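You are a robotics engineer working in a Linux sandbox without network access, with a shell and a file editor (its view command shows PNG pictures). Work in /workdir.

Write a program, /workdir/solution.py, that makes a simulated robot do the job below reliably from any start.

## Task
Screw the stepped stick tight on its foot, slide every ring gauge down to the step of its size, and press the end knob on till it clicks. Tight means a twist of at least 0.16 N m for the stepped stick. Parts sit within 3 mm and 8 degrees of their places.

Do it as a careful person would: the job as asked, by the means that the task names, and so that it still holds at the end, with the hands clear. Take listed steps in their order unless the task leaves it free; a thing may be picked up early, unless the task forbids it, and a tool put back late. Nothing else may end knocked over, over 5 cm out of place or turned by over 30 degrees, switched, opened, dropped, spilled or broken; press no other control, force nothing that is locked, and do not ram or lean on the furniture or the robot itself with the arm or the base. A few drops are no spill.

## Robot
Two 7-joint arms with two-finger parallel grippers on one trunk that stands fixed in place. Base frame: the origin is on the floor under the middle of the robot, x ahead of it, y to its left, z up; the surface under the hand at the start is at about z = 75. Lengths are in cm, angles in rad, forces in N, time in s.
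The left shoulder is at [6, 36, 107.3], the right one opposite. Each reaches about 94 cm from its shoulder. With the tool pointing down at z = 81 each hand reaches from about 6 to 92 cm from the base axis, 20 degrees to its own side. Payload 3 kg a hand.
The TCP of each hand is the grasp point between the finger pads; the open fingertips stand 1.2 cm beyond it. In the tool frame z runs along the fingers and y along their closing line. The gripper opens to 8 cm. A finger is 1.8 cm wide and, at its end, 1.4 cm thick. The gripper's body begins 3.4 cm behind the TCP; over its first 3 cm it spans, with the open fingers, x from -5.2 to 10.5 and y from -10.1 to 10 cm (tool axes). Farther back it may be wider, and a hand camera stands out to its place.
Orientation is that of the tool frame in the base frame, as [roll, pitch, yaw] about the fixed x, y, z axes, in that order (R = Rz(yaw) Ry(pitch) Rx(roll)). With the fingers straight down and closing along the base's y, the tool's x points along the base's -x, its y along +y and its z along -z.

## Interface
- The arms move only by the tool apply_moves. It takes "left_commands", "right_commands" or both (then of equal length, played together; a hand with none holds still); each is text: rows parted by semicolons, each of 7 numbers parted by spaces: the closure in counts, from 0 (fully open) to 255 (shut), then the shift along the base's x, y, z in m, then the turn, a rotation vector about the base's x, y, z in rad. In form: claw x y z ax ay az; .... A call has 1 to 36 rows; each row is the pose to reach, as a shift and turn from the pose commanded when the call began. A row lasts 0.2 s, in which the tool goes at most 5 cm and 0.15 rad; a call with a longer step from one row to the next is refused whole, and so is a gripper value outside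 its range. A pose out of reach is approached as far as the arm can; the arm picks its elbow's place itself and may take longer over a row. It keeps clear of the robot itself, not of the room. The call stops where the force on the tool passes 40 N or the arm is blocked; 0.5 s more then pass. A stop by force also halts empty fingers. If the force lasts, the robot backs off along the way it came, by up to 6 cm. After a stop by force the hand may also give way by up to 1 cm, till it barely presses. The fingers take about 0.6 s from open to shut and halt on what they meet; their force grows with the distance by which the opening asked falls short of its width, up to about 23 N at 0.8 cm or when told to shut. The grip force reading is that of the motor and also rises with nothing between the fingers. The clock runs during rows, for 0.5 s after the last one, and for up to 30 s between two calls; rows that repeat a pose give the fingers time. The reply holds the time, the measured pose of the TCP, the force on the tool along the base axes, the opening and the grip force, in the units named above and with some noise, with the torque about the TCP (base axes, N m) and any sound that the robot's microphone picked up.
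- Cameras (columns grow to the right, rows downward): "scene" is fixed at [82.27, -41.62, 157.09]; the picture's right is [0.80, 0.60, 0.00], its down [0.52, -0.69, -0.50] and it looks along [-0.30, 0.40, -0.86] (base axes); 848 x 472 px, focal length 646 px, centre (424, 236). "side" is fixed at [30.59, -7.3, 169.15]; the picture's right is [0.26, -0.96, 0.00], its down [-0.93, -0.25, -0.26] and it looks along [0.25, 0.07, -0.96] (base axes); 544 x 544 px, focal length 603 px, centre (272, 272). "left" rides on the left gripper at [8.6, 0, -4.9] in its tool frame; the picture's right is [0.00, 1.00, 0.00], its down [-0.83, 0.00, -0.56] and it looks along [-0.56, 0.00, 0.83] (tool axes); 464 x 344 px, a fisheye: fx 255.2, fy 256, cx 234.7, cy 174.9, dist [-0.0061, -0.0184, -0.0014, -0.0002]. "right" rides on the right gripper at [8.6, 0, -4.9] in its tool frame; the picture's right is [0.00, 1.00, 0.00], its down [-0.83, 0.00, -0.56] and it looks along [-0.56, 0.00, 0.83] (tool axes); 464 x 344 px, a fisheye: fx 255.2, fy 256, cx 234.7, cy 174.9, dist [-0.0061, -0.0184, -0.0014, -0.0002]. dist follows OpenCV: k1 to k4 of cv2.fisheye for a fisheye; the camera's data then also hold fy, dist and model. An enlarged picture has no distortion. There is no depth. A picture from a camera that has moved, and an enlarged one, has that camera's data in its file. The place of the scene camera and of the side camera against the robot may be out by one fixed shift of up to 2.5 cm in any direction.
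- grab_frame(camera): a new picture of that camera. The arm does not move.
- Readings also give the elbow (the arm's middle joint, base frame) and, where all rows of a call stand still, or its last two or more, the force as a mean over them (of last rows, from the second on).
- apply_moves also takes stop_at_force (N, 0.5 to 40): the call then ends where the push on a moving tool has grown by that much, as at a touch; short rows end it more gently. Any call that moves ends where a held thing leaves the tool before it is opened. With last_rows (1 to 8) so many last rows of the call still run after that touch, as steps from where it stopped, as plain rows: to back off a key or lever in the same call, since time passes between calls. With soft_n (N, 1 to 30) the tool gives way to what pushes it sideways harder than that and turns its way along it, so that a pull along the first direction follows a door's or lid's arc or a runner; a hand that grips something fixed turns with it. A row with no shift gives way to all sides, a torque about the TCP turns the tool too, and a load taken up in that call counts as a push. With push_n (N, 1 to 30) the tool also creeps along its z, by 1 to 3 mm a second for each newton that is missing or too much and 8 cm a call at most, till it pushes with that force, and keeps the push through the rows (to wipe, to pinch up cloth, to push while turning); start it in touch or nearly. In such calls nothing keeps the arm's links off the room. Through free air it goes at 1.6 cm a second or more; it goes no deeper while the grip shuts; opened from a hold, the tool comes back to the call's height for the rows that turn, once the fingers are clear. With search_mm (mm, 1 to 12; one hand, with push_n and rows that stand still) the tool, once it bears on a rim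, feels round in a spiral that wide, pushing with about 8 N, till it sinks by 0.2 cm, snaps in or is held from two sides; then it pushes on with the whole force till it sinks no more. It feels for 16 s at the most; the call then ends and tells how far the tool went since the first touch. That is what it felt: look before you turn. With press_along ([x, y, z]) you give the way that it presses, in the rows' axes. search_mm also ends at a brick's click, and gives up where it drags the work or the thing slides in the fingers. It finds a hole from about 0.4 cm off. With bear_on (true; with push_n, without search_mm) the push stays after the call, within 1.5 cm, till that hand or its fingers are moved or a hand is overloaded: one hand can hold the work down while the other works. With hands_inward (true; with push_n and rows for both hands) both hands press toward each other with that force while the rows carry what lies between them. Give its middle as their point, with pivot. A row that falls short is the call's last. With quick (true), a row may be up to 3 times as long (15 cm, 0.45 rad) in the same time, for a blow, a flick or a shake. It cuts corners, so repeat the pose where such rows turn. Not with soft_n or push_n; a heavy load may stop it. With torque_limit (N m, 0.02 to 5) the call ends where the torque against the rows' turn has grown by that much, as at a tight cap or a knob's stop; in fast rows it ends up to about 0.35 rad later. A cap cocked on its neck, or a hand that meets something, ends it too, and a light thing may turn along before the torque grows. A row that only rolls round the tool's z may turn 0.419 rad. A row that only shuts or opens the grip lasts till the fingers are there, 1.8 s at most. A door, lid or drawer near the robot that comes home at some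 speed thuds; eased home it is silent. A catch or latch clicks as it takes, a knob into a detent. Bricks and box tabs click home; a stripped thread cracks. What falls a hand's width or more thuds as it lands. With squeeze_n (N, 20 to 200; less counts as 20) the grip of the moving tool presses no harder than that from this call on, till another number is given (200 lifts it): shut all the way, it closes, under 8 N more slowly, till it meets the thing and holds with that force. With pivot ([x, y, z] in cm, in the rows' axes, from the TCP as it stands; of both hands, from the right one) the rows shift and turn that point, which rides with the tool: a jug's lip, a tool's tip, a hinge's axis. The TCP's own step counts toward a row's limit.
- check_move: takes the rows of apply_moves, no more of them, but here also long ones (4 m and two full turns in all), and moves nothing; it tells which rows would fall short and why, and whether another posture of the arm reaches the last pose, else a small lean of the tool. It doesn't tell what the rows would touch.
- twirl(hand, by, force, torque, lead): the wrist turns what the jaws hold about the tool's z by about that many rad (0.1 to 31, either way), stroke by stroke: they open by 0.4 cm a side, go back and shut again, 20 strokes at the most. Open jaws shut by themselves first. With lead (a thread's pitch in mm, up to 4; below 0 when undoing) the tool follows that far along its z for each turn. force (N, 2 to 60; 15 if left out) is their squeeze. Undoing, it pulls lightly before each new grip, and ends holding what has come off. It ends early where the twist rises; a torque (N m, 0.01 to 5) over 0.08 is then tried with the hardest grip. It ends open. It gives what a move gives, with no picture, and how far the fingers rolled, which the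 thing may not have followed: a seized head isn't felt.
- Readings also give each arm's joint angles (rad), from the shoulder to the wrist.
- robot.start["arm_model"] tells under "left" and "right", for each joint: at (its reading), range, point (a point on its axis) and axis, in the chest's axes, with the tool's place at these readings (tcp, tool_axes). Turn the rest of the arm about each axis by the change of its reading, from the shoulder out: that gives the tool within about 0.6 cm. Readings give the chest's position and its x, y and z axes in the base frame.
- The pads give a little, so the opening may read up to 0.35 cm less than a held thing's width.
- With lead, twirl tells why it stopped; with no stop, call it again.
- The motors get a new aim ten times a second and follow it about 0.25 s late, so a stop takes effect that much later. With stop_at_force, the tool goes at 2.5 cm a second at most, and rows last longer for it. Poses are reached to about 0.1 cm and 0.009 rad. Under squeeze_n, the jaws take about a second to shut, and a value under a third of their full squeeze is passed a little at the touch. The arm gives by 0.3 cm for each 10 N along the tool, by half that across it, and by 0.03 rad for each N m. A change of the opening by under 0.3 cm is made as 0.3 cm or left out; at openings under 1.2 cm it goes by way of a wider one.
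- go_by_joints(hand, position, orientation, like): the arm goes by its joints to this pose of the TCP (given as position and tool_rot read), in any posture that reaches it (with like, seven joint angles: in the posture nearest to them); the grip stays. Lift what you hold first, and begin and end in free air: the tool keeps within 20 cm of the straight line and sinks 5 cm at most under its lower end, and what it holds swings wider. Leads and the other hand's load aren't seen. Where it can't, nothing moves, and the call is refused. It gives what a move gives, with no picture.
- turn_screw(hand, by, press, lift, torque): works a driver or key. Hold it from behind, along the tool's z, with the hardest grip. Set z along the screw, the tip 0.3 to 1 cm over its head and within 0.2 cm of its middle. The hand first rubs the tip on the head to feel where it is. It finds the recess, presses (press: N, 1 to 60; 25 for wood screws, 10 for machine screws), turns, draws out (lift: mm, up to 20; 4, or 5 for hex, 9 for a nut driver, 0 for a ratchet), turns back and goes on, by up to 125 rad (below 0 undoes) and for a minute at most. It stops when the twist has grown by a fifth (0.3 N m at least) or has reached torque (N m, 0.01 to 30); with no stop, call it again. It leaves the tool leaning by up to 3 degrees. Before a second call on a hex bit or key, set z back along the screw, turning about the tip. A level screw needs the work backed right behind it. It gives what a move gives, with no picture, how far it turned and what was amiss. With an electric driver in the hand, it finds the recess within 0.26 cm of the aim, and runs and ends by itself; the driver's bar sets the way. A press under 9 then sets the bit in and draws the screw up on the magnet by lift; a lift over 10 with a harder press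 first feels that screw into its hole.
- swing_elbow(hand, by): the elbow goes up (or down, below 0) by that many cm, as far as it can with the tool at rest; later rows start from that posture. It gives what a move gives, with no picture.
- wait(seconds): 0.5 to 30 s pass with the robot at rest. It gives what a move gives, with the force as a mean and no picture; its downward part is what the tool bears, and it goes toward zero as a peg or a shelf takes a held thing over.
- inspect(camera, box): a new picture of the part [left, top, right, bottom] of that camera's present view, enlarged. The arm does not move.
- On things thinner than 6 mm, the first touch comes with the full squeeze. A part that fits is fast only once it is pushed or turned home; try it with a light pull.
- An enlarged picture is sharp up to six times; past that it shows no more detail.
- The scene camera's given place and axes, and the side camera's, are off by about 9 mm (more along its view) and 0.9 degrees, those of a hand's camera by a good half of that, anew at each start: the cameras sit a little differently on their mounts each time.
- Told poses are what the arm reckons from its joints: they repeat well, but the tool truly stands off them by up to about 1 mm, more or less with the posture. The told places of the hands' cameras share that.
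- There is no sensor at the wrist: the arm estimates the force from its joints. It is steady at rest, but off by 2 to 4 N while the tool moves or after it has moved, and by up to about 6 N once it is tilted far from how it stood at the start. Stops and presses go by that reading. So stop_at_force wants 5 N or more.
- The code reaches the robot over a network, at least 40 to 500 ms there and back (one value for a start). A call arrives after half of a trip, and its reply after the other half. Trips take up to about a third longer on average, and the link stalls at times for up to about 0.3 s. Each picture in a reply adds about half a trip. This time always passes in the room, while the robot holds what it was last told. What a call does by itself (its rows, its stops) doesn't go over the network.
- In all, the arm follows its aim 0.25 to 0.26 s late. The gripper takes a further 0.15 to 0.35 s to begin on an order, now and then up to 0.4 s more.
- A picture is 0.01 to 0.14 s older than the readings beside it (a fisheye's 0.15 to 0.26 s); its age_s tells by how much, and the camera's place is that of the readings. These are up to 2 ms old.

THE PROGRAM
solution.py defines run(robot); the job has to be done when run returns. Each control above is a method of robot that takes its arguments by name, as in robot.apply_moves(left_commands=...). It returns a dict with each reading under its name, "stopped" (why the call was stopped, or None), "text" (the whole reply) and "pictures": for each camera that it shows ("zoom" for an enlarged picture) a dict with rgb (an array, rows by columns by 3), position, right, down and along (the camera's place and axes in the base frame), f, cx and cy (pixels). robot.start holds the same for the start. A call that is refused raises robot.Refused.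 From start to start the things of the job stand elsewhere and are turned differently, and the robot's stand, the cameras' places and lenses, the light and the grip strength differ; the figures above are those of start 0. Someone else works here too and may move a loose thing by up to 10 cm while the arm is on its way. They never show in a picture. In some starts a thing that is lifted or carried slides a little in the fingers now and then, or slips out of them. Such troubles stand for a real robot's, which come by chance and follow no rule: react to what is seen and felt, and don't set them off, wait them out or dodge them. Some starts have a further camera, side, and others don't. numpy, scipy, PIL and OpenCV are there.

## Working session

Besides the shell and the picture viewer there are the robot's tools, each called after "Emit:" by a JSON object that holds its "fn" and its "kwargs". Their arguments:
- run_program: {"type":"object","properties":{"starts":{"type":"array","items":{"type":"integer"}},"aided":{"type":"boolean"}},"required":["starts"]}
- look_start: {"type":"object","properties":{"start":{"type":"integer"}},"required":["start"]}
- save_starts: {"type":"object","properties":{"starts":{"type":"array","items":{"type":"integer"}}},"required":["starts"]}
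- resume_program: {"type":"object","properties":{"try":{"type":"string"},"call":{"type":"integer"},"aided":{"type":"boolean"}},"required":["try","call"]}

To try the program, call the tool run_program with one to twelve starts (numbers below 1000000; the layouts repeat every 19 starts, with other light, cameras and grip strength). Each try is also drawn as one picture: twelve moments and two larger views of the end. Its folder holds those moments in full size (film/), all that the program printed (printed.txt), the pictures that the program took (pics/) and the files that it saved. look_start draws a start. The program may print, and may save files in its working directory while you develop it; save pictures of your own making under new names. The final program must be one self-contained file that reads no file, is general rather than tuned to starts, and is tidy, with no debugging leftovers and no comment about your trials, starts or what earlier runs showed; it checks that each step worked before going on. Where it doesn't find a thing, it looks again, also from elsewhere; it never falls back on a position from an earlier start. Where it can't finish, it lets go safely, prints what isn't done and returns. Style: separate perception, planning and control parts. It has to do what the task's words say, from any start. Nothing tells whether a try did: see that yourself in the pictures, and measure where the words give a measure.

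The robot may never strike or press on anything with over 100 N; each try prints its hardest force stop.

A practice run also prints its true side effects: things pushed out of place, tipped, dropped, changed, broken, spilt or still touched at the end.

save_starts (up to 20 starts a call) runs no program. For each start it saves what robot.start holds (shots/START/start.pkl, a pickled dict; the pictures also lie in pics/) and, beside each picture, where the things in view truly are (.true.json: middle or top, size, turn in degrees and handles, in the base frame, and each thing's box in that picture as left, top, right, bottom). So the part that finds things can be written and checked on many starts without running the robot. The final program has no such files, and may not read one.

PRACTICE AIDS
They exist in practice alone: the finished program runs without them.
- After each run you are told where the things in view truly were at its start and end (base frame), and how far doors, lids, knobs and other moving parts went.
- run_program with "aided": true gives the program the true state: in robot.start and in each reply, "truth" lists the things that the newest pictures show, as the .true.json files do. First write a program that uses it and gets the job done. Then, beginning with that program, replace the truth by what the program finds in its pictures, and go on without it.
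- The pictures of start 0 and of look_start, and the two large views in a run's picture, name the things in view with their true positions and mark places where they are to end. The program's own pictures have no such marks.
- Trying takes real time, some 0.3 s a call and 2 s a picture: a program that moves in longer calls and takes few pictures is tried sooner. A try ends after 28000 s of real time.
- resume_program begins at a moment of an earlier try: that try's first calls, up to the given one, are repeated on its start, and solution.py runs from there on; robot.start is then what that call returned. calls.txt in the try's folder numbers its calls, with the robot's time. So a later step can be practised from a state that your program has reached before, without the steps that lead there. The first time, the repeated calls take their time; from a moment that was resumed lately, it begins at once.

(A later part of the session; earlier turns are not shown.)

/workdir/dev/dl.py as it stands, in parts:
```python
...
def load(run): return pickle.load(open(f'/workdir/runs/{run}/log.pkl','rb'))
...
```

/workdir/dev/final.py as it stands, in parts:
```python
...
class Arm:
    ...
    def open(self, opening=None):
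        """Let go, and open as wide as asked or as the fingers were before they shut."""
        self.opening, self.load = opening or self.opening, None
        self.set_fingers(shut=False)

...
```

View /tmp/moved_rings.png

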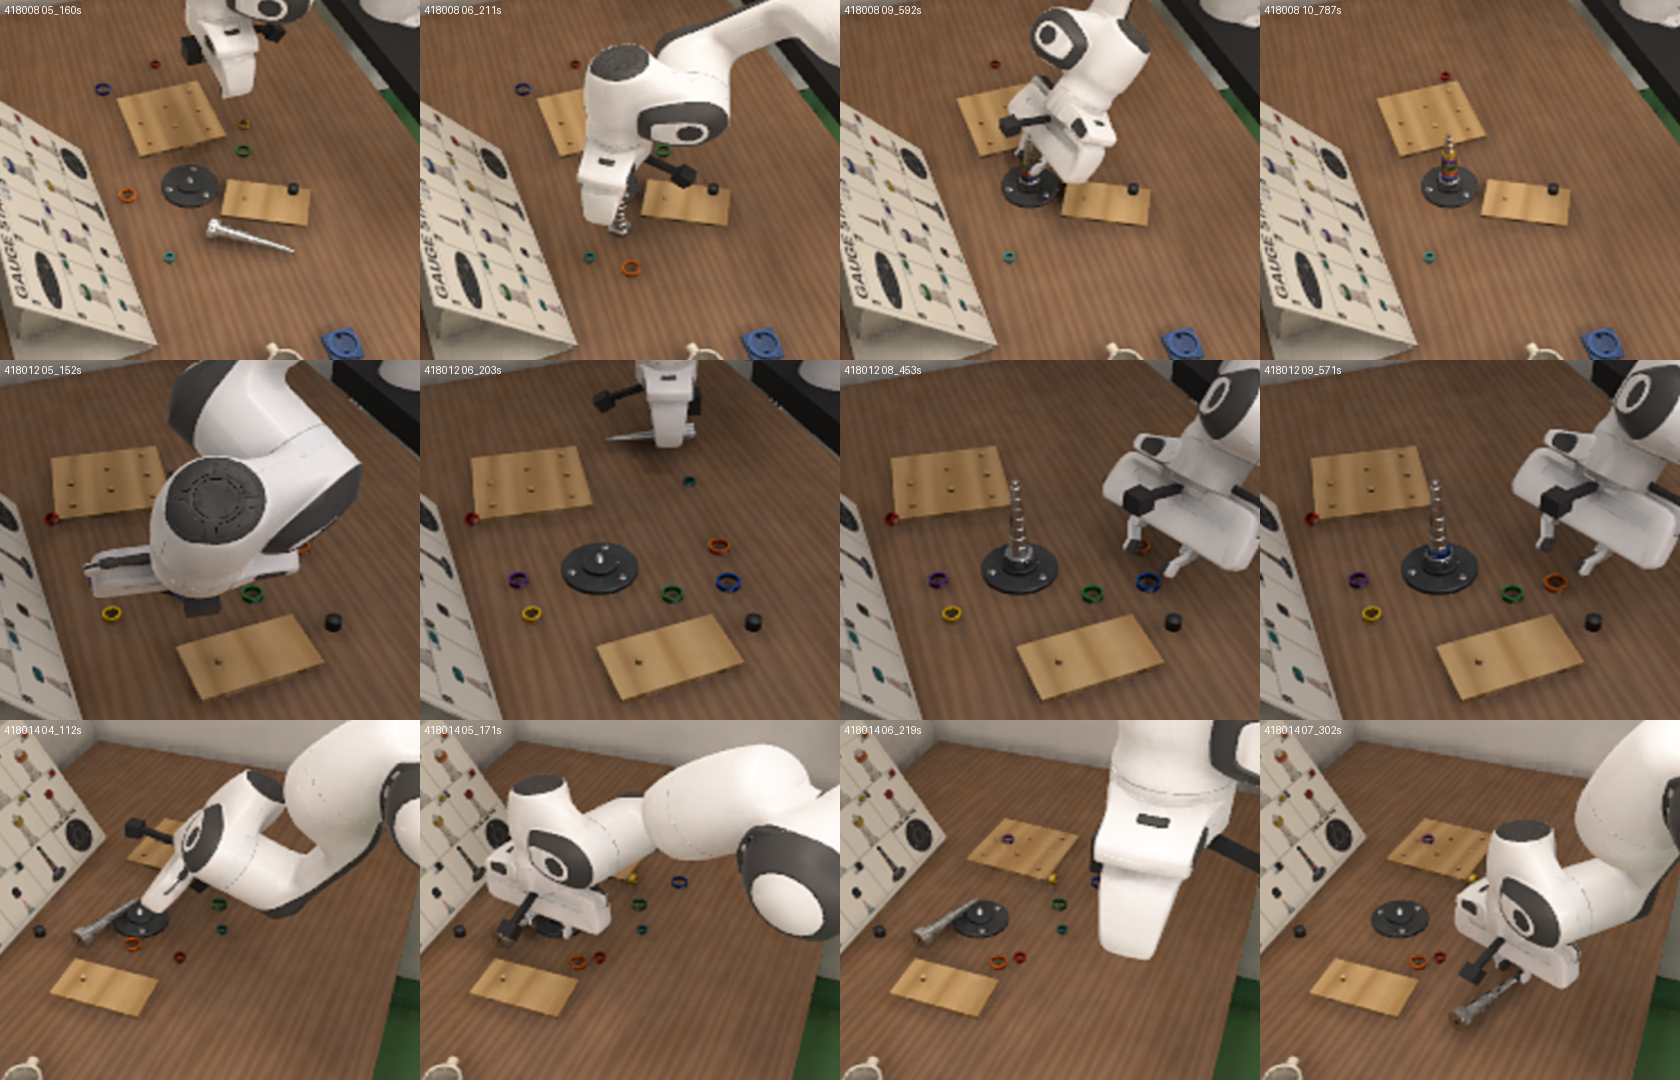

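```bash
cd /workdir; grep -n "def tighten\|def screw\|def wrench\|twirl\|torque" solution.py | head -40; grep -n "twirl" runs/080_start418015/calls.txt
```

```text
1845:    def twirl(self, angle):
1846:        self.readings = self.call("twirl", hand=self.hand, by=angle, force=20, torque=0.22, lead=THREAD_PITCH_MM)
2199:    def screw_stick(self):
2217:            arm.twirl(np.pi * (10 * rise / THREAD_PITCH_MM + 1.3))
2220:    def tighten_collar(self):
171:171 341.2 s twirl
172:172 410.4 s twirl
```

```bash
cd /workdir; grep -n "^class \|^def run\|^# " solution.py | head -80; ls dev | head -100
```

```text
17:# ======================================================================================================
18:# Geometry
19:# ======================================================================================================
73:class Pose:
105:class Kinematics:
192:# ======================================================================================================
193:# What is known of the parts and the gripper
194:# ======================================================================================================
196:class Shape:
238:# The two wooden boards: their sides, the top of their pegs, and where pegs may stand whichever way round they lie.
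285:# The radii of balls around the forearm: evenly spaced from the elbow to the wrist, then one on the wrist's inner side.
305:# ======================================================================================================
306:# Perception: pictures and parts
307:# ======================================================================================================
309:class Mount:
329:class View:
375:class Part:
475:# ======================================================================================================
476:# Perception: colours
477:# ======================================================================================================
482:# For each ring: in which direction (degrees) its tint lies from the table's, within how much, and how far at least.
583:# ======================================================================================================
584:# Perception: fitting a part to the edges in pictures
585:# ======================================================================================================
588:class Edges:
752:# ======================================================================================================
753:# Perception: finding things on the table
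754:# ======================================================================================================
756:class Grid:
780:class Overview:
944:# Tilt (degrees) and height of the middle of the lying stick, with either end on the table or on something low.
1049:# ======================================================================================================
1050:# Perception: how high things stand on the table
1051:# ======================================================================================================
1053:class Relief:
1168:# ======================================================================================================
1169:# Perception: the whole scene, and checks on the stand
1170:# ======================================================================================================
1173:class Scene:
1337:# ======================================================================================================
1338:# Planning
1339:# ======================================================================================================
1492:class Grasp:
1706:# ======================================================================================================
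1707:# Control
1708:# ======================================================================================================
1710:class Setback(Exception):
1714:class Arm:
1861:# ======================================================================================================
1862:# The job
1863:# ======================================================================================================
1872:class Job:
2374:def run(robot):
build.sh
c0.py
c1.py
calls.py
candidate_A.py
candidate_B.py
candidate_C.py
candidate_D.py
candidate_E.py
dbg.py
dl.py
ds.py
e1.py
e10.py
e11.py
e12.py
e2.py
e3.py
e4.py
e5.py
e6.py
e7.py
e8.py
e9.py
ed.py
ev.sh
exp2.py
exp_base.py
f1.py
f2.py
final.py
g1.py
g2.py
g3.py
g4.py
g5.py
g6.py
g7.py
g8.py
g9.py
h1.py
h2.py
h3.py
h4.py
h5.py
h6.py
h7.py
h8.py
i1.py
i2.py
i3.py
i4.py
i5.py
j1.py
j2.py
j3.py
k1.py
k2.py
k3.py
k4.py
k5.py
k6.py
k7.py
lib.py
lib_old.py
m1.py
mk_close.py
mk_knob.py
n1.py
n2.py
n3.py
n4.py
n5.py
n6.py
n7.py
p0_head.py
p1_geom.py
p2_parts.py
p3_view.py
p4_colour.py
p5_fit.py
p6_find.py
p6_relief.py
p6_scene.py
p7_plan.py
p8_arm.py
p9_job.py
res.py
res2.py
res3.py
s1.py
s2.py
s3.py
s4.py
s5.py
s6.py
s7.py
s8.py
sheet.py
sheet2.py
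```

```bash
cd /workdir; sed -n 2195,2265p solution.py; sed -n 1714,1860p solution.py
```

```text
            arm.follow([*path[::-1], grasp.pose], touch=15)
            arm.open()
            raise

    def screw_stick(self):
        """Spin the stick down its thread by the top step, then tighten it by the collar."""
        for attempt in range(3):
            rise = stick_on_foot(self.view_stand(), self.scene)
            if rise is None:
                raise Setback("the stick does not stand on the foot")
            if rise < 0.17:
                return self.tighten_collar()
            if attempt < 2:
                self.spin_down(rise)
        raise Setback("the stick does not go down its thread")

    def spin_down(self, rise):
        arm, grip = self.working_first()[0], self.scene.place_of(STICK).at(rise + np.mean(STICK.grip) + 0.5)
        self.go(arm, [Pose(grip + 3.5 * UP, tool_axes(heading * arm.side, 0.0)) for heading in (1.5, 0.5, 2.5)], 4.0)
        arm.open(3.0)
        arm.rise(-3.5, step=0.5, touch=6)
        for _ in range(2):
            arm.twirl(np.pi * (10 * rise / THREAD_PITCH_MM + 1.3))
        arm.open()

    def tighten_collar(self):
        """Turn the collar with the hardest grip till the fingers slip on it, which takes well over the twist asked."""
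        for arm, stroke in self.in_turn(plan_tightening(self.scene, self.arms)):
            above = stroke[0].shifted((STICK.length + 1.0) * UP)
            if self.reach(arm, above, [*poses_between(above, stroke[0]), *stroke]):
                break
        else:
            raise Setback("the collar is out of reach")
        stick = self.scene.stand[0]
        arm.open(COLLAR_OPENING)
        if not arm.ease_to(stroke[0]):
            raise Setback("the hand met something on its way to the collar")
        views = []
        for strokes_made in range(10):
            arm.go_straight(stroke[0])
            arm.rest()
            views.append(arm.picture_of(stick.at(4.0), 3.0))
            if strokes_made >= 2 and not has_turned(*views[-2:], stick):
                self.tight = True
                return
            arm.grip(2 * STICK.radius - 0.4, 2 * STICK.radius + 0.3)
            arm.follow(stroke[1:])
            arm.open()
            arm.follow(pose.shifted(0.6 * UP) for pose in stroke[::-1])
        raise Setback("the stick goes on turning")

    def fetch(self, shape):
        """Take a ring or the knob so that it can go to its place. Gives the arm, or None if room was made instead."""
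        part = self.loose(shape)
        grasps = [grasp for grasp in self.grasps(part, tilt=best_tilt(shape)) if can_be_seated(self.scene, grasp)]
        grasp = self.take(grasps) if grasps else self.put_aside(part)
        if grasp:
            grasp.arm.rise(2.0, step=0.7)
            return grasp.arm
        return None

    def slide_on_ring(self, ring):
        if self.scene.over_seat(ring) < np.inf:
            return self.lead_down(ring)
        arm = self.fetch(ring)
        if arm:
            self.insert(arm, -0.8, entry_height(ring) - 0.7)
            arm.open()
            if not self.look_on_stick(ring):
                raise Setback(f"the {ring.name} is not on the stick")

class Arm:
    """One arm with its gripper and camera. Its poses are in the frame that both arms share."""

    FULL_OPENING = 8.0
    MOST_ROWS = 36
    SMALLEST_BOX = 78

    def __init__(self, robot, hand):
        start = robot.start
        self.robot, self.hand, self.readings = robot, hand, start
        self.side = 1 if hand == "left" else -1
        self.parking = Pose(np.array([42.0, 36.0 * self.side, 118.0]), tool_axes(np.pi, 0.0))
        self.mount = Mount()
        self.kinematics = Kinematics(start["arm_model"][hand], start["chest position"], start["chest axes"])
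        self.lens = start["pictures"][hand]
        camera = camera_pose(self.lens)
        self.camera = Pose(self.pose.to_local(camera.p), self.pose.R.T @ camera.R)
        self.opening, self.load = self.FULL_OPENING, None
        self.shut = self.parked = self.heard_click = False

    def reading(self, name):
        return np.array(self.readings[f"{self.hand}_{name}"], float)

    @property
    def pose(self):
        axes = Rotation.from_euler("xyz", self.reading("tool_rot")).as_matrix()
        return Pose(self.reading("position") + self.mount.offset, axes)

    @property
    def joints(self):
        return self.reading("joint angles")

    @property
    def width(self):
        return float(self.reading("width"))

    def call(self, control, **arguments):
        try:
            reply = getattr(self.robot, control)(**arguments)
        except self.robot.Refused as refusal:
            raise Setback(f"{control} was refused: {refusal}") from None
        self.heard_click |= any(line.startswith("heard") and ("snap" in line or "click" in line)
                                for line in reply["text"].splitlines())
        return reply

    def rows(self, path):
        """The rows for a path, as the argument of a move."""
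        now, closure = self.pose, 255 if self.shut else round(255 * (1 - self.opening / self.FULL_OPENING))
        rows, last = [], np.zeros(3)
        for pose in path:
            short = turn_vector(pose.R @ now.R.T)
            last = min(short, short - 2 * np.pi * unit(short), key=lambda vector: np.linalg.norm(vector - last))
            rows.append([*(pose.p - now.p) / 100, *last])
        return {f"{self.hand}_commands": ";".join(f"{closure} " + " ".join(f"{v:.5f}" for v in row) for row in rows)}

    def can_follow(self, path):
        """Whether the robot itself finds that the arm reaches the poses of a path."""
        stride = -(-len(path) // self.MOST_ROWS)
        return "fall short" not in self.call("check_move", **self.rows(path[::-1][::stride][::-1]))["text"]

    def follow(self, path, touch=None):
        """Go along a path. With a touch (N), stop at such a push; tells whether that happened."""
        options = {"stop_at_force": touch} if touch else {}
        path, self.parked = list(path), False
        while path:
            now = self.pose
            leg = list(itertools.takewhile(lambda pose: np.linalg.norm(turn_vector(pose.R @ now.R.T)) < 2.8,
                                           path[:self.MOST_ROWS - 1]))
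            path = path[len(leg):]
            self.readings = self.call("apply_moves", **self.rows(leg + leg[-1:]), **options)
            stopped = self.readings["stopped"]
            if stopped and touch and "the force on the tool" in stopped:
                return True
            if stopped:
                raise Setback(f"the {self.hand} arm was stopped: {stopped}")
            if np.linalg.norm(self.pose.p - leg[-1].p) > 1.2:
                raise Setback(f"the {self.hand} arm fell short")
        return False

    def go_straight(self, goal, step=3.0, touch=None):
        return self.follow(poses_between(self.pose, goal, step=step), touch)

    def rise(self, height, step=3.0, touch=None):
        """Go straight up, or down if the height is below zero."""
        return self.go_straight(self.pose.shifted(height * UP), step, touch)

    def ease_to(self, goal):
        """Go straight to a pose close by things, the last bit slowly. Tells whether the hand got there."""
        near = goal.shifted(0.6 * unit(self.pose.p - goal.p))
        path = poses_between(self.pose, near, step=0.4) + poses_between(near, goal, step=0.12)
        return not self.follow(path, touch=7) or self.pose.p[2] < goal.p[2] + 0.3

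    def feel_down(self, force):
        """Go down till the load bears on something, feel around for its hole, and push it home."""
        self.readings = self.call("apply_moves", **self.rows([self.pose] * 2), push_n=force, search_mm=5,
                                  press_along=[0, 0, -1])

    def press_down(self, force):
        """From a touch, push straight down with a force, and come up again. The arm springs back on that way."""
        self.readings = self.call("apply_moves", **self.rows([self.pose] * 10), push_n=force, press_along=[0, 0, -1])
        way_up = poses_between(self.pose, self.pose.shifted(7.0 * UP), step=1.0)
        self.readings = self.call("apply_moves", **self.rows(way_up + way_up[-1:]))

    def set_fingers(self, shut):
        self.shut = shut
        self.readings = self.call("apply_moves", **self.rows([self.pose] * 3))

    def open(self, opening=None):
        """Let go, and open as wide as asked or as the fingers were before they shut."""
        self.opening, self.load = opening or self.opening, None
        self.set_fingers(shut=False)

    def grip(self, least, most):
        """Shut the fingers on something whose width should lie between two bounds."""
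        self.set_fingers(shut=True)
        if not least < self.width < most:
            raise Setback(f"the fingers shut to {self.width:.1f} cm instead of {least:.1f} to {most:.1f} cm")

    def take_posture(self, joints):
        """Go by the joints to another posture."""
        if np.abs(joints - self.joints).max() > 0.08:
            (place,), (axes,) = self.kinematics.forward(joints)[:2]
            angles = Rotation.from_matrix(axes).as_euler("xyz")
            self.readings = self.call("go_by_joints", hand=self.hand, position=place.tolist(),
                                      orientation=angles.tolist(), like=joints.tolist())
            if self.readings["stopped"] or np.abs(joints - self.joints).max() > 0.2:
                raise Setback(f"the {self.hand} arm did not take the posture asked")

    def rest(self):
        self.readings = self.call("wait", seconds=0.5)

    def twirl(self, angle):
        self.readings = self.call("twirl", hand=self.hand, by=angle, force=20, torque=0.22, lead=THREAD_PITCH_MM)

    def picture_of(self, point, radius):
        """An enlarged picture of a ball of this radius about a point."""
        pose, lens = self.pose.shifted(-self.mount.offset), self.lens
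        local = self.mount.correct(Pose(pose.to_world(self.camera.p), pose.R @ self.camera.R)).to_local(point)
        size = np.array(lens["rgb"].shape[1::-1])
        half = np.clip(lens["f"] * np.arctan2(radius, np.linalg.norm(local)), self.SMALLEST_BOX / 2, size.min() / 2)
        centre = (lens["cx"], lens["cy"]) + lens["f"] * angle_between(local, UP) * unit(local[:2])
        centre = np.clip(centre, half, size - half)
        box = np.clip(np.round([centre - half, centre + half]), 0, size).astype(int).ravel().tolist()
        zoom = self.call("inspect", camera=self.hand, box=box)["pictures"]["zoom"]
        return View(zoom["rgb"], camera_pose(zoom), zoom["f"], (zoom["cx"], zoom["cy"]), self.mount)
```

```bash
cd /workdir; sed -n 160,205p runs/080_start418015/calls.txt; sed -n 2335,2379p solution.py
```

```text
160 258.9 s apply_moves
161 262.7 s apply_moves
162 264.2 s apply_moves
163 264.4 s check_move
164 270.4 s apply_moves
165 272.0 s apply_moves
166 272.2 s inspect
167 272.6 s check_move
168 275.2 s apply_moves
169 276.9 s apply_moves
170 279.2 s apply_moves
171 341.2 s twirl
172 410.4 s twirl
173 412.1 s apply_moves
174 412.3 s check_move
175 417.2 s apply_moves
176 418.7 s apply_moves
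177 418.9 s inspect
178 419.2 s check_move
179 424.7 s apply_moves
180 426.4 s apply_moves
181 434.3 s apply_moves
182 436.4 s apply_moves
183 437.4 s apply_moves
184 438.6 s wait
185 438.8 s inspect
186 440.6 s apply_moves
187 445.5 s apply_moves
188 447.6 s apply_moves
189 452.7 s apply_moves
190 453.8 s apply_moves
191 455.0 s wait
192 455.1 s inspect
193 456.9 s apply_moves
194 461.8 s apply_moves
195 463.9 s apply_moves
196 469.0 s apply_moves
197 470.1 s apply_moves
198 471.3 s wait
199 471.4 s inspect
200 472.4 s check_move
201 480.3 s apply_moves
202 481.6 s apply_moves
203 482.8 s go_by_joints
204 483.0 s check_move
205 489.8 s apply_moves
    def withdraw(self):
        for arm in self.arms:
            with contextlib.suppress(Setback):
                self.park(arm)

    def recover(self):
        """Free both hands. After more than one setback, start afresh from the parking poses."""
        self.up_to_date = False
        for arm in self.arms:
            if not arm.parked:
                with contextlib.suppress(Setback):
                    self.let_go(arm)
        if self.setbacks > 1:
            self.withdraw()

    def work(self):
        fewest_left = len(self.remaining())
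        for _ in range(MOST_STEPS):
            if not self.remaining() or self.setbacks >= MOST_SETBACKS_IN_A_ROW:
                return
            try:
                step = self.remaining()[0][1] if self.up_to_date else self.survey
                step()
            except Setback as setback:
                print(f"Setback: {setback}.")
                self.setbacks += 1
                self.recover()
            if len(self.remaining()) < fewest_left:
                fewest_left, self.setbacks = len(self.remaining()), 0

    def finish(self):
        """Bring both hands clear and say how the work stands."""
        if self.remaining():
            self.recover()
        self.withdraw()
        left = ", ".join(words for words, _ in self.remaining())
        print(f"Not done: {left}." if left else "Done: the stick is tight, and the rings and the knob are on.")


def run(robot):
    job = Job(robot)
    try:
        job.work()
    finally:
        job.finish()
```

```bash
cd /workdir; cmp solution.py dev/candidate_E.py && cat > dev/probe_twist.py <<'E'
import numpy as np

def stick_turn(robot):
    for camera in ("scene",):
        reply = robot.grab_frame(camera=camera)
    truth = reply.get("truth")
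    def walk(o):
        if isinstance(o, dict):
            if "stepped stick" in [str(v) for v in o.values()]:
                yield o
            for k, v in o.items():
                if k == "stepped stick":
                    yield v
                else:
                    yield from walk(v)
        elif isinstance(o, (list, tuple)):
            for v in o:
                yield from walk(v)
    found = list(walk(truth))
    return {k: v for k, v in found[0].items() if "turn" in k or "middle" in k} if found else None

def run(robot):
    r = robot.wait(seconds=1.0)
    hand = min(("left", "right"), key=lambda h: r[f"{h}_position"][2])
    opening = round(255 * (1 - r[f"{hand}_width"] / 8))
    move = lambda rows: robot.apply_moves(**{f"{hand}_commands": rows})
    twist = lambda: np.mean([robot.wait(seconds=0.5)[f"{hand}_wrist_torque"][2] for _ in range(3)])
    print(hand, r[f"{hand}_position"], r[f"{hand}_tool_rot"], r[f"{hand}_width"], stick_turn(robot))
    for name, sign in (("tighter", -1), ("looser", 1)):
        free = twist()
        r = move(";".join(["255 0 0 0 0 0 0"] * 5))
        print(name, "free", round(free, 3), "gripped", round(twist(), 3), "width", r[f"{hand}_width"])
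        for k in range(1, 11):
            move(f"255 0 0 0 0 0 {sign * 0.02};255 0 0 0 0 0 {sign * 0.02}")
            print(" ", name, round(0.02 * k, 2), "rad, torque", round(twist(), 3), stick_turn(robot))
        move(";".join([f"{opening} 0 0 0 0 0 0"] * 5))
        print(name, "opened", round(twist(), 3), stick_turn(robot))
        move(f"{opening} 0 0 0 0 0 {-sign * 0.1};{opening} 0 0 0 0 0 {-sign * 0.2}")
E
cp dev/probe_twist.py solution.py
```

```text
(no output)
```

Emit:
{"fn": "resume_program", "kwargs": {"try": "080_start418015", "call": 199, "aided": true}}

```text
start 418015: the program ran to its end; ended at 606 s after 128 calls; force stops 0; side effects: none; picture: runs/081_start418015/film.png
truly, at the start (base frame, cm): blue ring gauge middle [59.7, -1.8, 75.4], turned 92.0 degrees; orange ring gauge middle [64.7, -33.5, 76.3], turned -157.0 degrees; green ring gauge middle [57.3, -43.1, 75.4], turned 114.0 degrees; purple ring gauge middle [44.7, -22.7, 75.4], turned 125.0 degrees; yellow ring gauge middle [61.2, -16.2, 76.0], turned -110.0 degrees; red ring gauge middle [46.2, -3.8, 75.4], turned -151.0 degrees; teal ring gauge middle [75.8, -19.0, 75.4], turned 10.0 degrees; stepped stick middle [78.2, -3.9, 76.2], turned 147.0 degrees; end knob middle [72.4, -22.8, 75.9], turned 105.0 degrees; stick board middle [63.5, 8.5, 76.0], turned -90.0 degrees; gauge board middle [59.7, -24.9, 75.8], turned -92.0 degrees; crucible middle [64.6, 28.3, 76.8], turned -80.0 degrees; crucible carriage middle [55.0, 28.0, 75.9], turned -93.0 degrees; plaster flask middle [64.5, 37.0, 78.3], turned -90.0 degrees; flask cradle middle [55.0, 36.5, 76.3], turned -86.0 degrees; flask chock middle [64.5, 37.0, 76.2], turned -90.0 degrees
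truly, at the end (base frame, cm): blue ring gauge middle [59.7, -1.8, 75.4], turned 92.0 degrees; orange ring gauge middle [64.7, -33.5, 76.3], turned -157.0 degrees; green ring gauge middle [57.3, -43.1, 75.4], turned 114.0 degrees; purple ring gauge middle [44.7, -22.7, 75.4], turned 125.0 degrees; yellow ring gauge middle [52.1, -11.0, 75.4], turned -107.0 degrees; red ring gauge middle [46.2, -3.8, 75.4], turned -151.0 degrees; teal ring gauge middle [75.8, -19.0, 75.4], turned 10.0 degrees; stepped stick middle [65.5, -8.5, 83.6], turned 145.0 degrees; end knob middle [72.4, -22.8, 75.9], turned 105.0 degrees; gauge board middle [59.7, -24.9, 75.8], turned -92.0 degrees; stick board middle [63.5, 8.5, 76.0], turned -90.0 degrees; gauge leaflet middle [91.1, -4.9, 88.3], turned -88.0 degrees; crucible middle [64.6, 28.3, 76.8], turned -80.0 degrees; crucible carriage middle [55.0, 28.0, 75.9], turned -93.0 degrees
left [65.49, -8.79, 78.72] [-2.894, -0.686, 0.363] 4.97 {}
tighter free 0.12 gripped 0.03 width 3.48
  tighter 0.02 rad, torque 0.187 {}
  tighter 0.04 rad, torque 0.233 {}
  tighter 0.06 rad, torque 0.223 {}
  tighter 0.08 rad, torque 0.203 {}
  tighter 0.1 rad, torque 0.217 {}
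  tighter 0.12 rad, torque 0.29 {}
  tighter 0.14 rad, torque 0.383 {}
  tighter 0.16 rad, torque 0.443 {}
  tighter 0.18 rad, torque 0.527 {}
  tighter 0.2 rad, torque 0.507 {}
tighter opened 0.233 {}
looser free 0.213 gripped 0.087 width 3.46
  looser 0.02 rad, torque 0.007 {}
  looser 0.04 rad, torque -0.073 {}
  looser 0.06 rad, torque 0.023 {}
  looser 0.08 rad, torque -0.02 {}
  looser 0.1 rad, torque -0.04 {}
  looser 0.12 rad, torque -0.167 {}
  looser 0.14 rad, torque -0.15 {}
  looser 0.16 rad, torque -0.163 {}
  looser 0.18 rad, torque 0.013 {}
  looser 0.2 rad, torque -0.073 {}
looser opened 0.14 {}
```

```bash
cd /workdir; cp dev/candidate_E.py solution.py; md5sum solution.py
```

```text
e9b30cd33c40c5145c1907492e80db3b  solution.py
```

```bash
cd /workdir; f=$(ls shots/*/pics/*scene*.true.json 2>/dev/null | head -1); [ -z "$f" ] && f=$(find . -name "*.true.json" | head -1); echo $f; python3 -c "
import json,sys
d=json.load(open('$f'))
print(type(d)); s=json.dumps(d); i=s.find('stepped stick'); print(s[max(0,i-200):i+500])"; grep -n "truth" dev/*.py | head -8
```

```text
shots/0/pics/000_scene.true.json
<class 'dict'>
: [517, 259, 532, 274]}, {"name": "teal ring gauge", "centre": [57.2, -5.3, 75.4], "size": [1.8, 1.8, 0.9], "yaw": 13.0, "tilt": 0, "foot_top_z": [75.0, 75.9], "box": [429, 254, 441, 268]}, {"name": "stepped stick", "centre": [67.3, 21.9, 76.6], "size": [3.4, 3.4, 13.9], "yaw": 115.0, "tilt": 91, "foot_top_z": [74.2, 79.1], "box": [549, 153, 646, 183]}, {"name": "end knob", "centre": [72.0, 8.5, 75.9], "size": [1.9, 1.9, 1.9], "yaw": 79.0, "tilt": 0, "foot_top_z": [75.0, 76.9], "box": [570, 237, 586, 254]}, {"name": "stick board", "centre": [60.7, 15.8, 76.0], "size": [8.0, 14.0, 2.0], "yaw": -90.0, "tilt": 0, "foot_top_z": [75.0, 77.0], "box":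 [483, 133, 590, 216]}, {"name": "crucible", "ce
dev/c1.py:4:    LOG=[]; T={t['name']:t for t in robot.start.get('truth',[])}
dev/c1.py:10:                for t in r.get('truth',[]) or []: T.setdefault(t['name'],t)
dev/c1.py:47:        pickle.dump(dict(log=LOG,ql=[(h,t,Q,q,e,[(p.p,p.R) for p in P]) for h,t,Q,q,e,P in QL],truth=T,start={k:v for k,v in robot.start.items()}),open('log.pkl','wb'))
dev/dl.py:14:def truth(D,i): return {t['name']:t for t in D['log'][i]['truth'] or []}
dev/ds.py:11:    T=D['truth']; F=np.array(T['crucible']['centre'])+[0.9,-36.8,0]; F[2]=75
dev/e10.py:14:        x.grab(h); truth(x,'stepped')
dev/e10.py:18:        x.grab(h); truth(x,'stepped')
dev/e11.py:11:        x.grip(h,0); sh('held'); x.look(h,B+UP*1,3.5,'held'); truth(x,'stepped')
```

```bash
cd /workdir; cat > dev/probe_twist.py <<'E'
import numpy as np

def yaw(robot, hand):
    for t in robot.grab_frame(camera=hand).get("truth") or []:
        if t["name"] == "stepped stick":
            return t["yaw"]

def run(robot):
    r = robot.wait(seconds=1.0)
    hand = min(("left", "right"), key=lambda h: r[f"{h}_position"][2])
    opening = round(255 * (1 - r[f"{hand}_width"] / 8))
    move = lambda rows: robot.apply_moves(**{f"{hand}_commands": rows})
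    twist = lambda: round(np.mean([robot.wait(seconds=0.5)[f"{hand}_wrist_torque"][2] for _ in range(4)]), 3)
    print(hand, yaw(robot, hand))
    for name, sign, step, n in (("tighter", -1, 0.04, 8), ("looser", 1, 0.02, 8)):
        free = twist()
        r = move(";".join(["255 0 0 0 0 0 0"] * 5))
        print(name, "free", free, "gripped", twist(), "width", r[f"{hand}_width"], "yaw", yaw(robot, hand))
        for k in range(1, n + 1):
            move(f"255 0 0 0 0 0 {sign * step};255 0 0 0 0 0 {sign * step}")
            print(" ", name, round(step * k, 2), "rad, torque", twist(), "yaw", yaw(robot, hand))
        move(";".join([f"{opening} 0 0 0 0 0 0"] * 5))
        print(name, "opened", twist(), "yaw", yaw(robot, hand))
        move(";".join(f"{opening} 0 0 0 0 0 {-sign * step * n * f:.4f}" for f in (0.33, 0.66, 1, 1)))
E
cp dev/probe_twist.py solution.py
```

```text
(no output)
```

Emit:
{"fn": "resume_program", "kwargs": {"try": "080_start418015", "call": 199, "aided": true}}

```text
start 418015: the program ran to its end; ended at 613 s after 132 calls; force stops 0; side effects: none; picture: runs/082_start418015/film.png
truly, at the start (base frame, cm): blue ring gauge middle [59.7, -1.8, 75.4], turned 92.0 degrees; orange ring gauge middle [64.7, -33.5, 76.3], turned -157.0 degrees; green ring gauge middle [57.3, -43.1, 75.4], turned 114.0 degrees; purple ring gauge middle [44.7, -22.7, 75.4], turned 125.0 degrees; yellow ring gauge middle [61.2, -16.2, 76.0], turned -110.0 degrees; red ring gauge middle [46.2, -3.8, 75.4], turned -151.0 degrees; teal ring gauge middle [75.8, -19.0, 75.4], turned 10.0 degrees; stepped stick middle [78.2, -3.9, 76.2], turned 147.0 degrees; end knob middle [72.4, -22.8, 75.9], turned 105.0 degrees; stick board middle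 [63.5, 8.5, 76.0], turned -90.0 degrees; gauge board middle [59.7, -24.9, 75.8], turned -92.0 degrees; crucible middle [64.6, 28.3, 76.8], turned -80.0 degrees; crucible carriage middle [55.0, 28.0, 75.9], turned -93.0 degrees; plaster flask middle [64.5, 37.0, 78.3], turned -90.0 degrees; flask cradle middle [55.0, 36.5, 76.3], turned -86.0 degrees; flask chock middle [64.5, 37.0, 76.2], turned -90.0 degrees
truly, at the end (base frame, cm): blue ring gauge middle [59.7, -1.8, 75.4], turned 92.0 degrees; orange ring gauge middle [64.7, -33.5, 76.3], turned -157.0 degrees; green ring gauge middle [57.3, -43.1, 75.4], turned 114.0 degrees; purple ring gauge middle [44.7, -22.7, 75.4], turned 125.0 degrees; yellow ring gauge middle [52.1, -11.0, 75.4], turned -107.0 degrees; red ring gauge middle [46.2, -3.8, 75.4], turned -151.0 degrees; teal ring gauge middle [75.8, -19.0, 75.4], turned 10.0 degrees; stepped stick middle [65.5, -8.5, 83.6], turned 143.0 degrees; end knob middle [72.4, -22.8, 75.9], turned 105.0 degrees; gauge board middle [59.7, -24.9, 75.8], turned -92.0 degrees; stick board middle [63.5, 8.5, 76.0], turned -90.0 degrees; gauge leaflet middle [91.1, -4.9, 88.3], turned -88.0 degrees; crucible middle [64.6, 28.3, 76.8], turned -80.0 degrees; crucible carriage middle [55.0, 28.0, 75.9], turned -93.0 degrees
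left 134.0
tighter free 0.122 gripped 0.015 width 3.46 yaw 134.0
  tighter 0.04 rad, torque 0.213 yaw 134.0
  tighter 0.08 rad, torque 0.382 yaw 134.0
  tighter 0.12 rad, torque 0.408 yaw 134.0
  tighter 0.16 rad, torque 0.39 yaw 134.0
  tighter 0.2 rad, torque 0.41 yaw 134.0
  tighter 0.24 rad, torque 0.385 yaw 134.0
  tighter 0.28 rad, torque 0.338 yaw 134.0
  tighter 0.32 rad, torque 0.235 yaw 134.0
tighter opened 0.032 yaw 134.0
looser free -0.105 gripped -0.21 width 3.46 yaw 134.0
  looser 0.02 rad, torque -0.362 yaw 135.0
  looser 0.04 rad, torque -0.138 yaw 136.0
  looser 0.06 rad, torque -0.21 yaw 138.0
  looser 0.08 rad, torque -0.157 yaw 138.0
  looser 0.1 rad, torque 0.048 yaw 140.0
  looser 0.12 rad, torque 0.058 yaw 141.0
  looser 0.14 rad, torque -0.03 yaw 143.0
  looser 0.16 rad, torque -0.03 yaw 143.0
looser opened 0.14 yaw 143.0
```

```bash
cd /workdir; cp dev/candidate_E.py solution.py; md5sum solution.py
```

```text
e9b30cd33c40c5145c1907492e80db3b  solution.py
```

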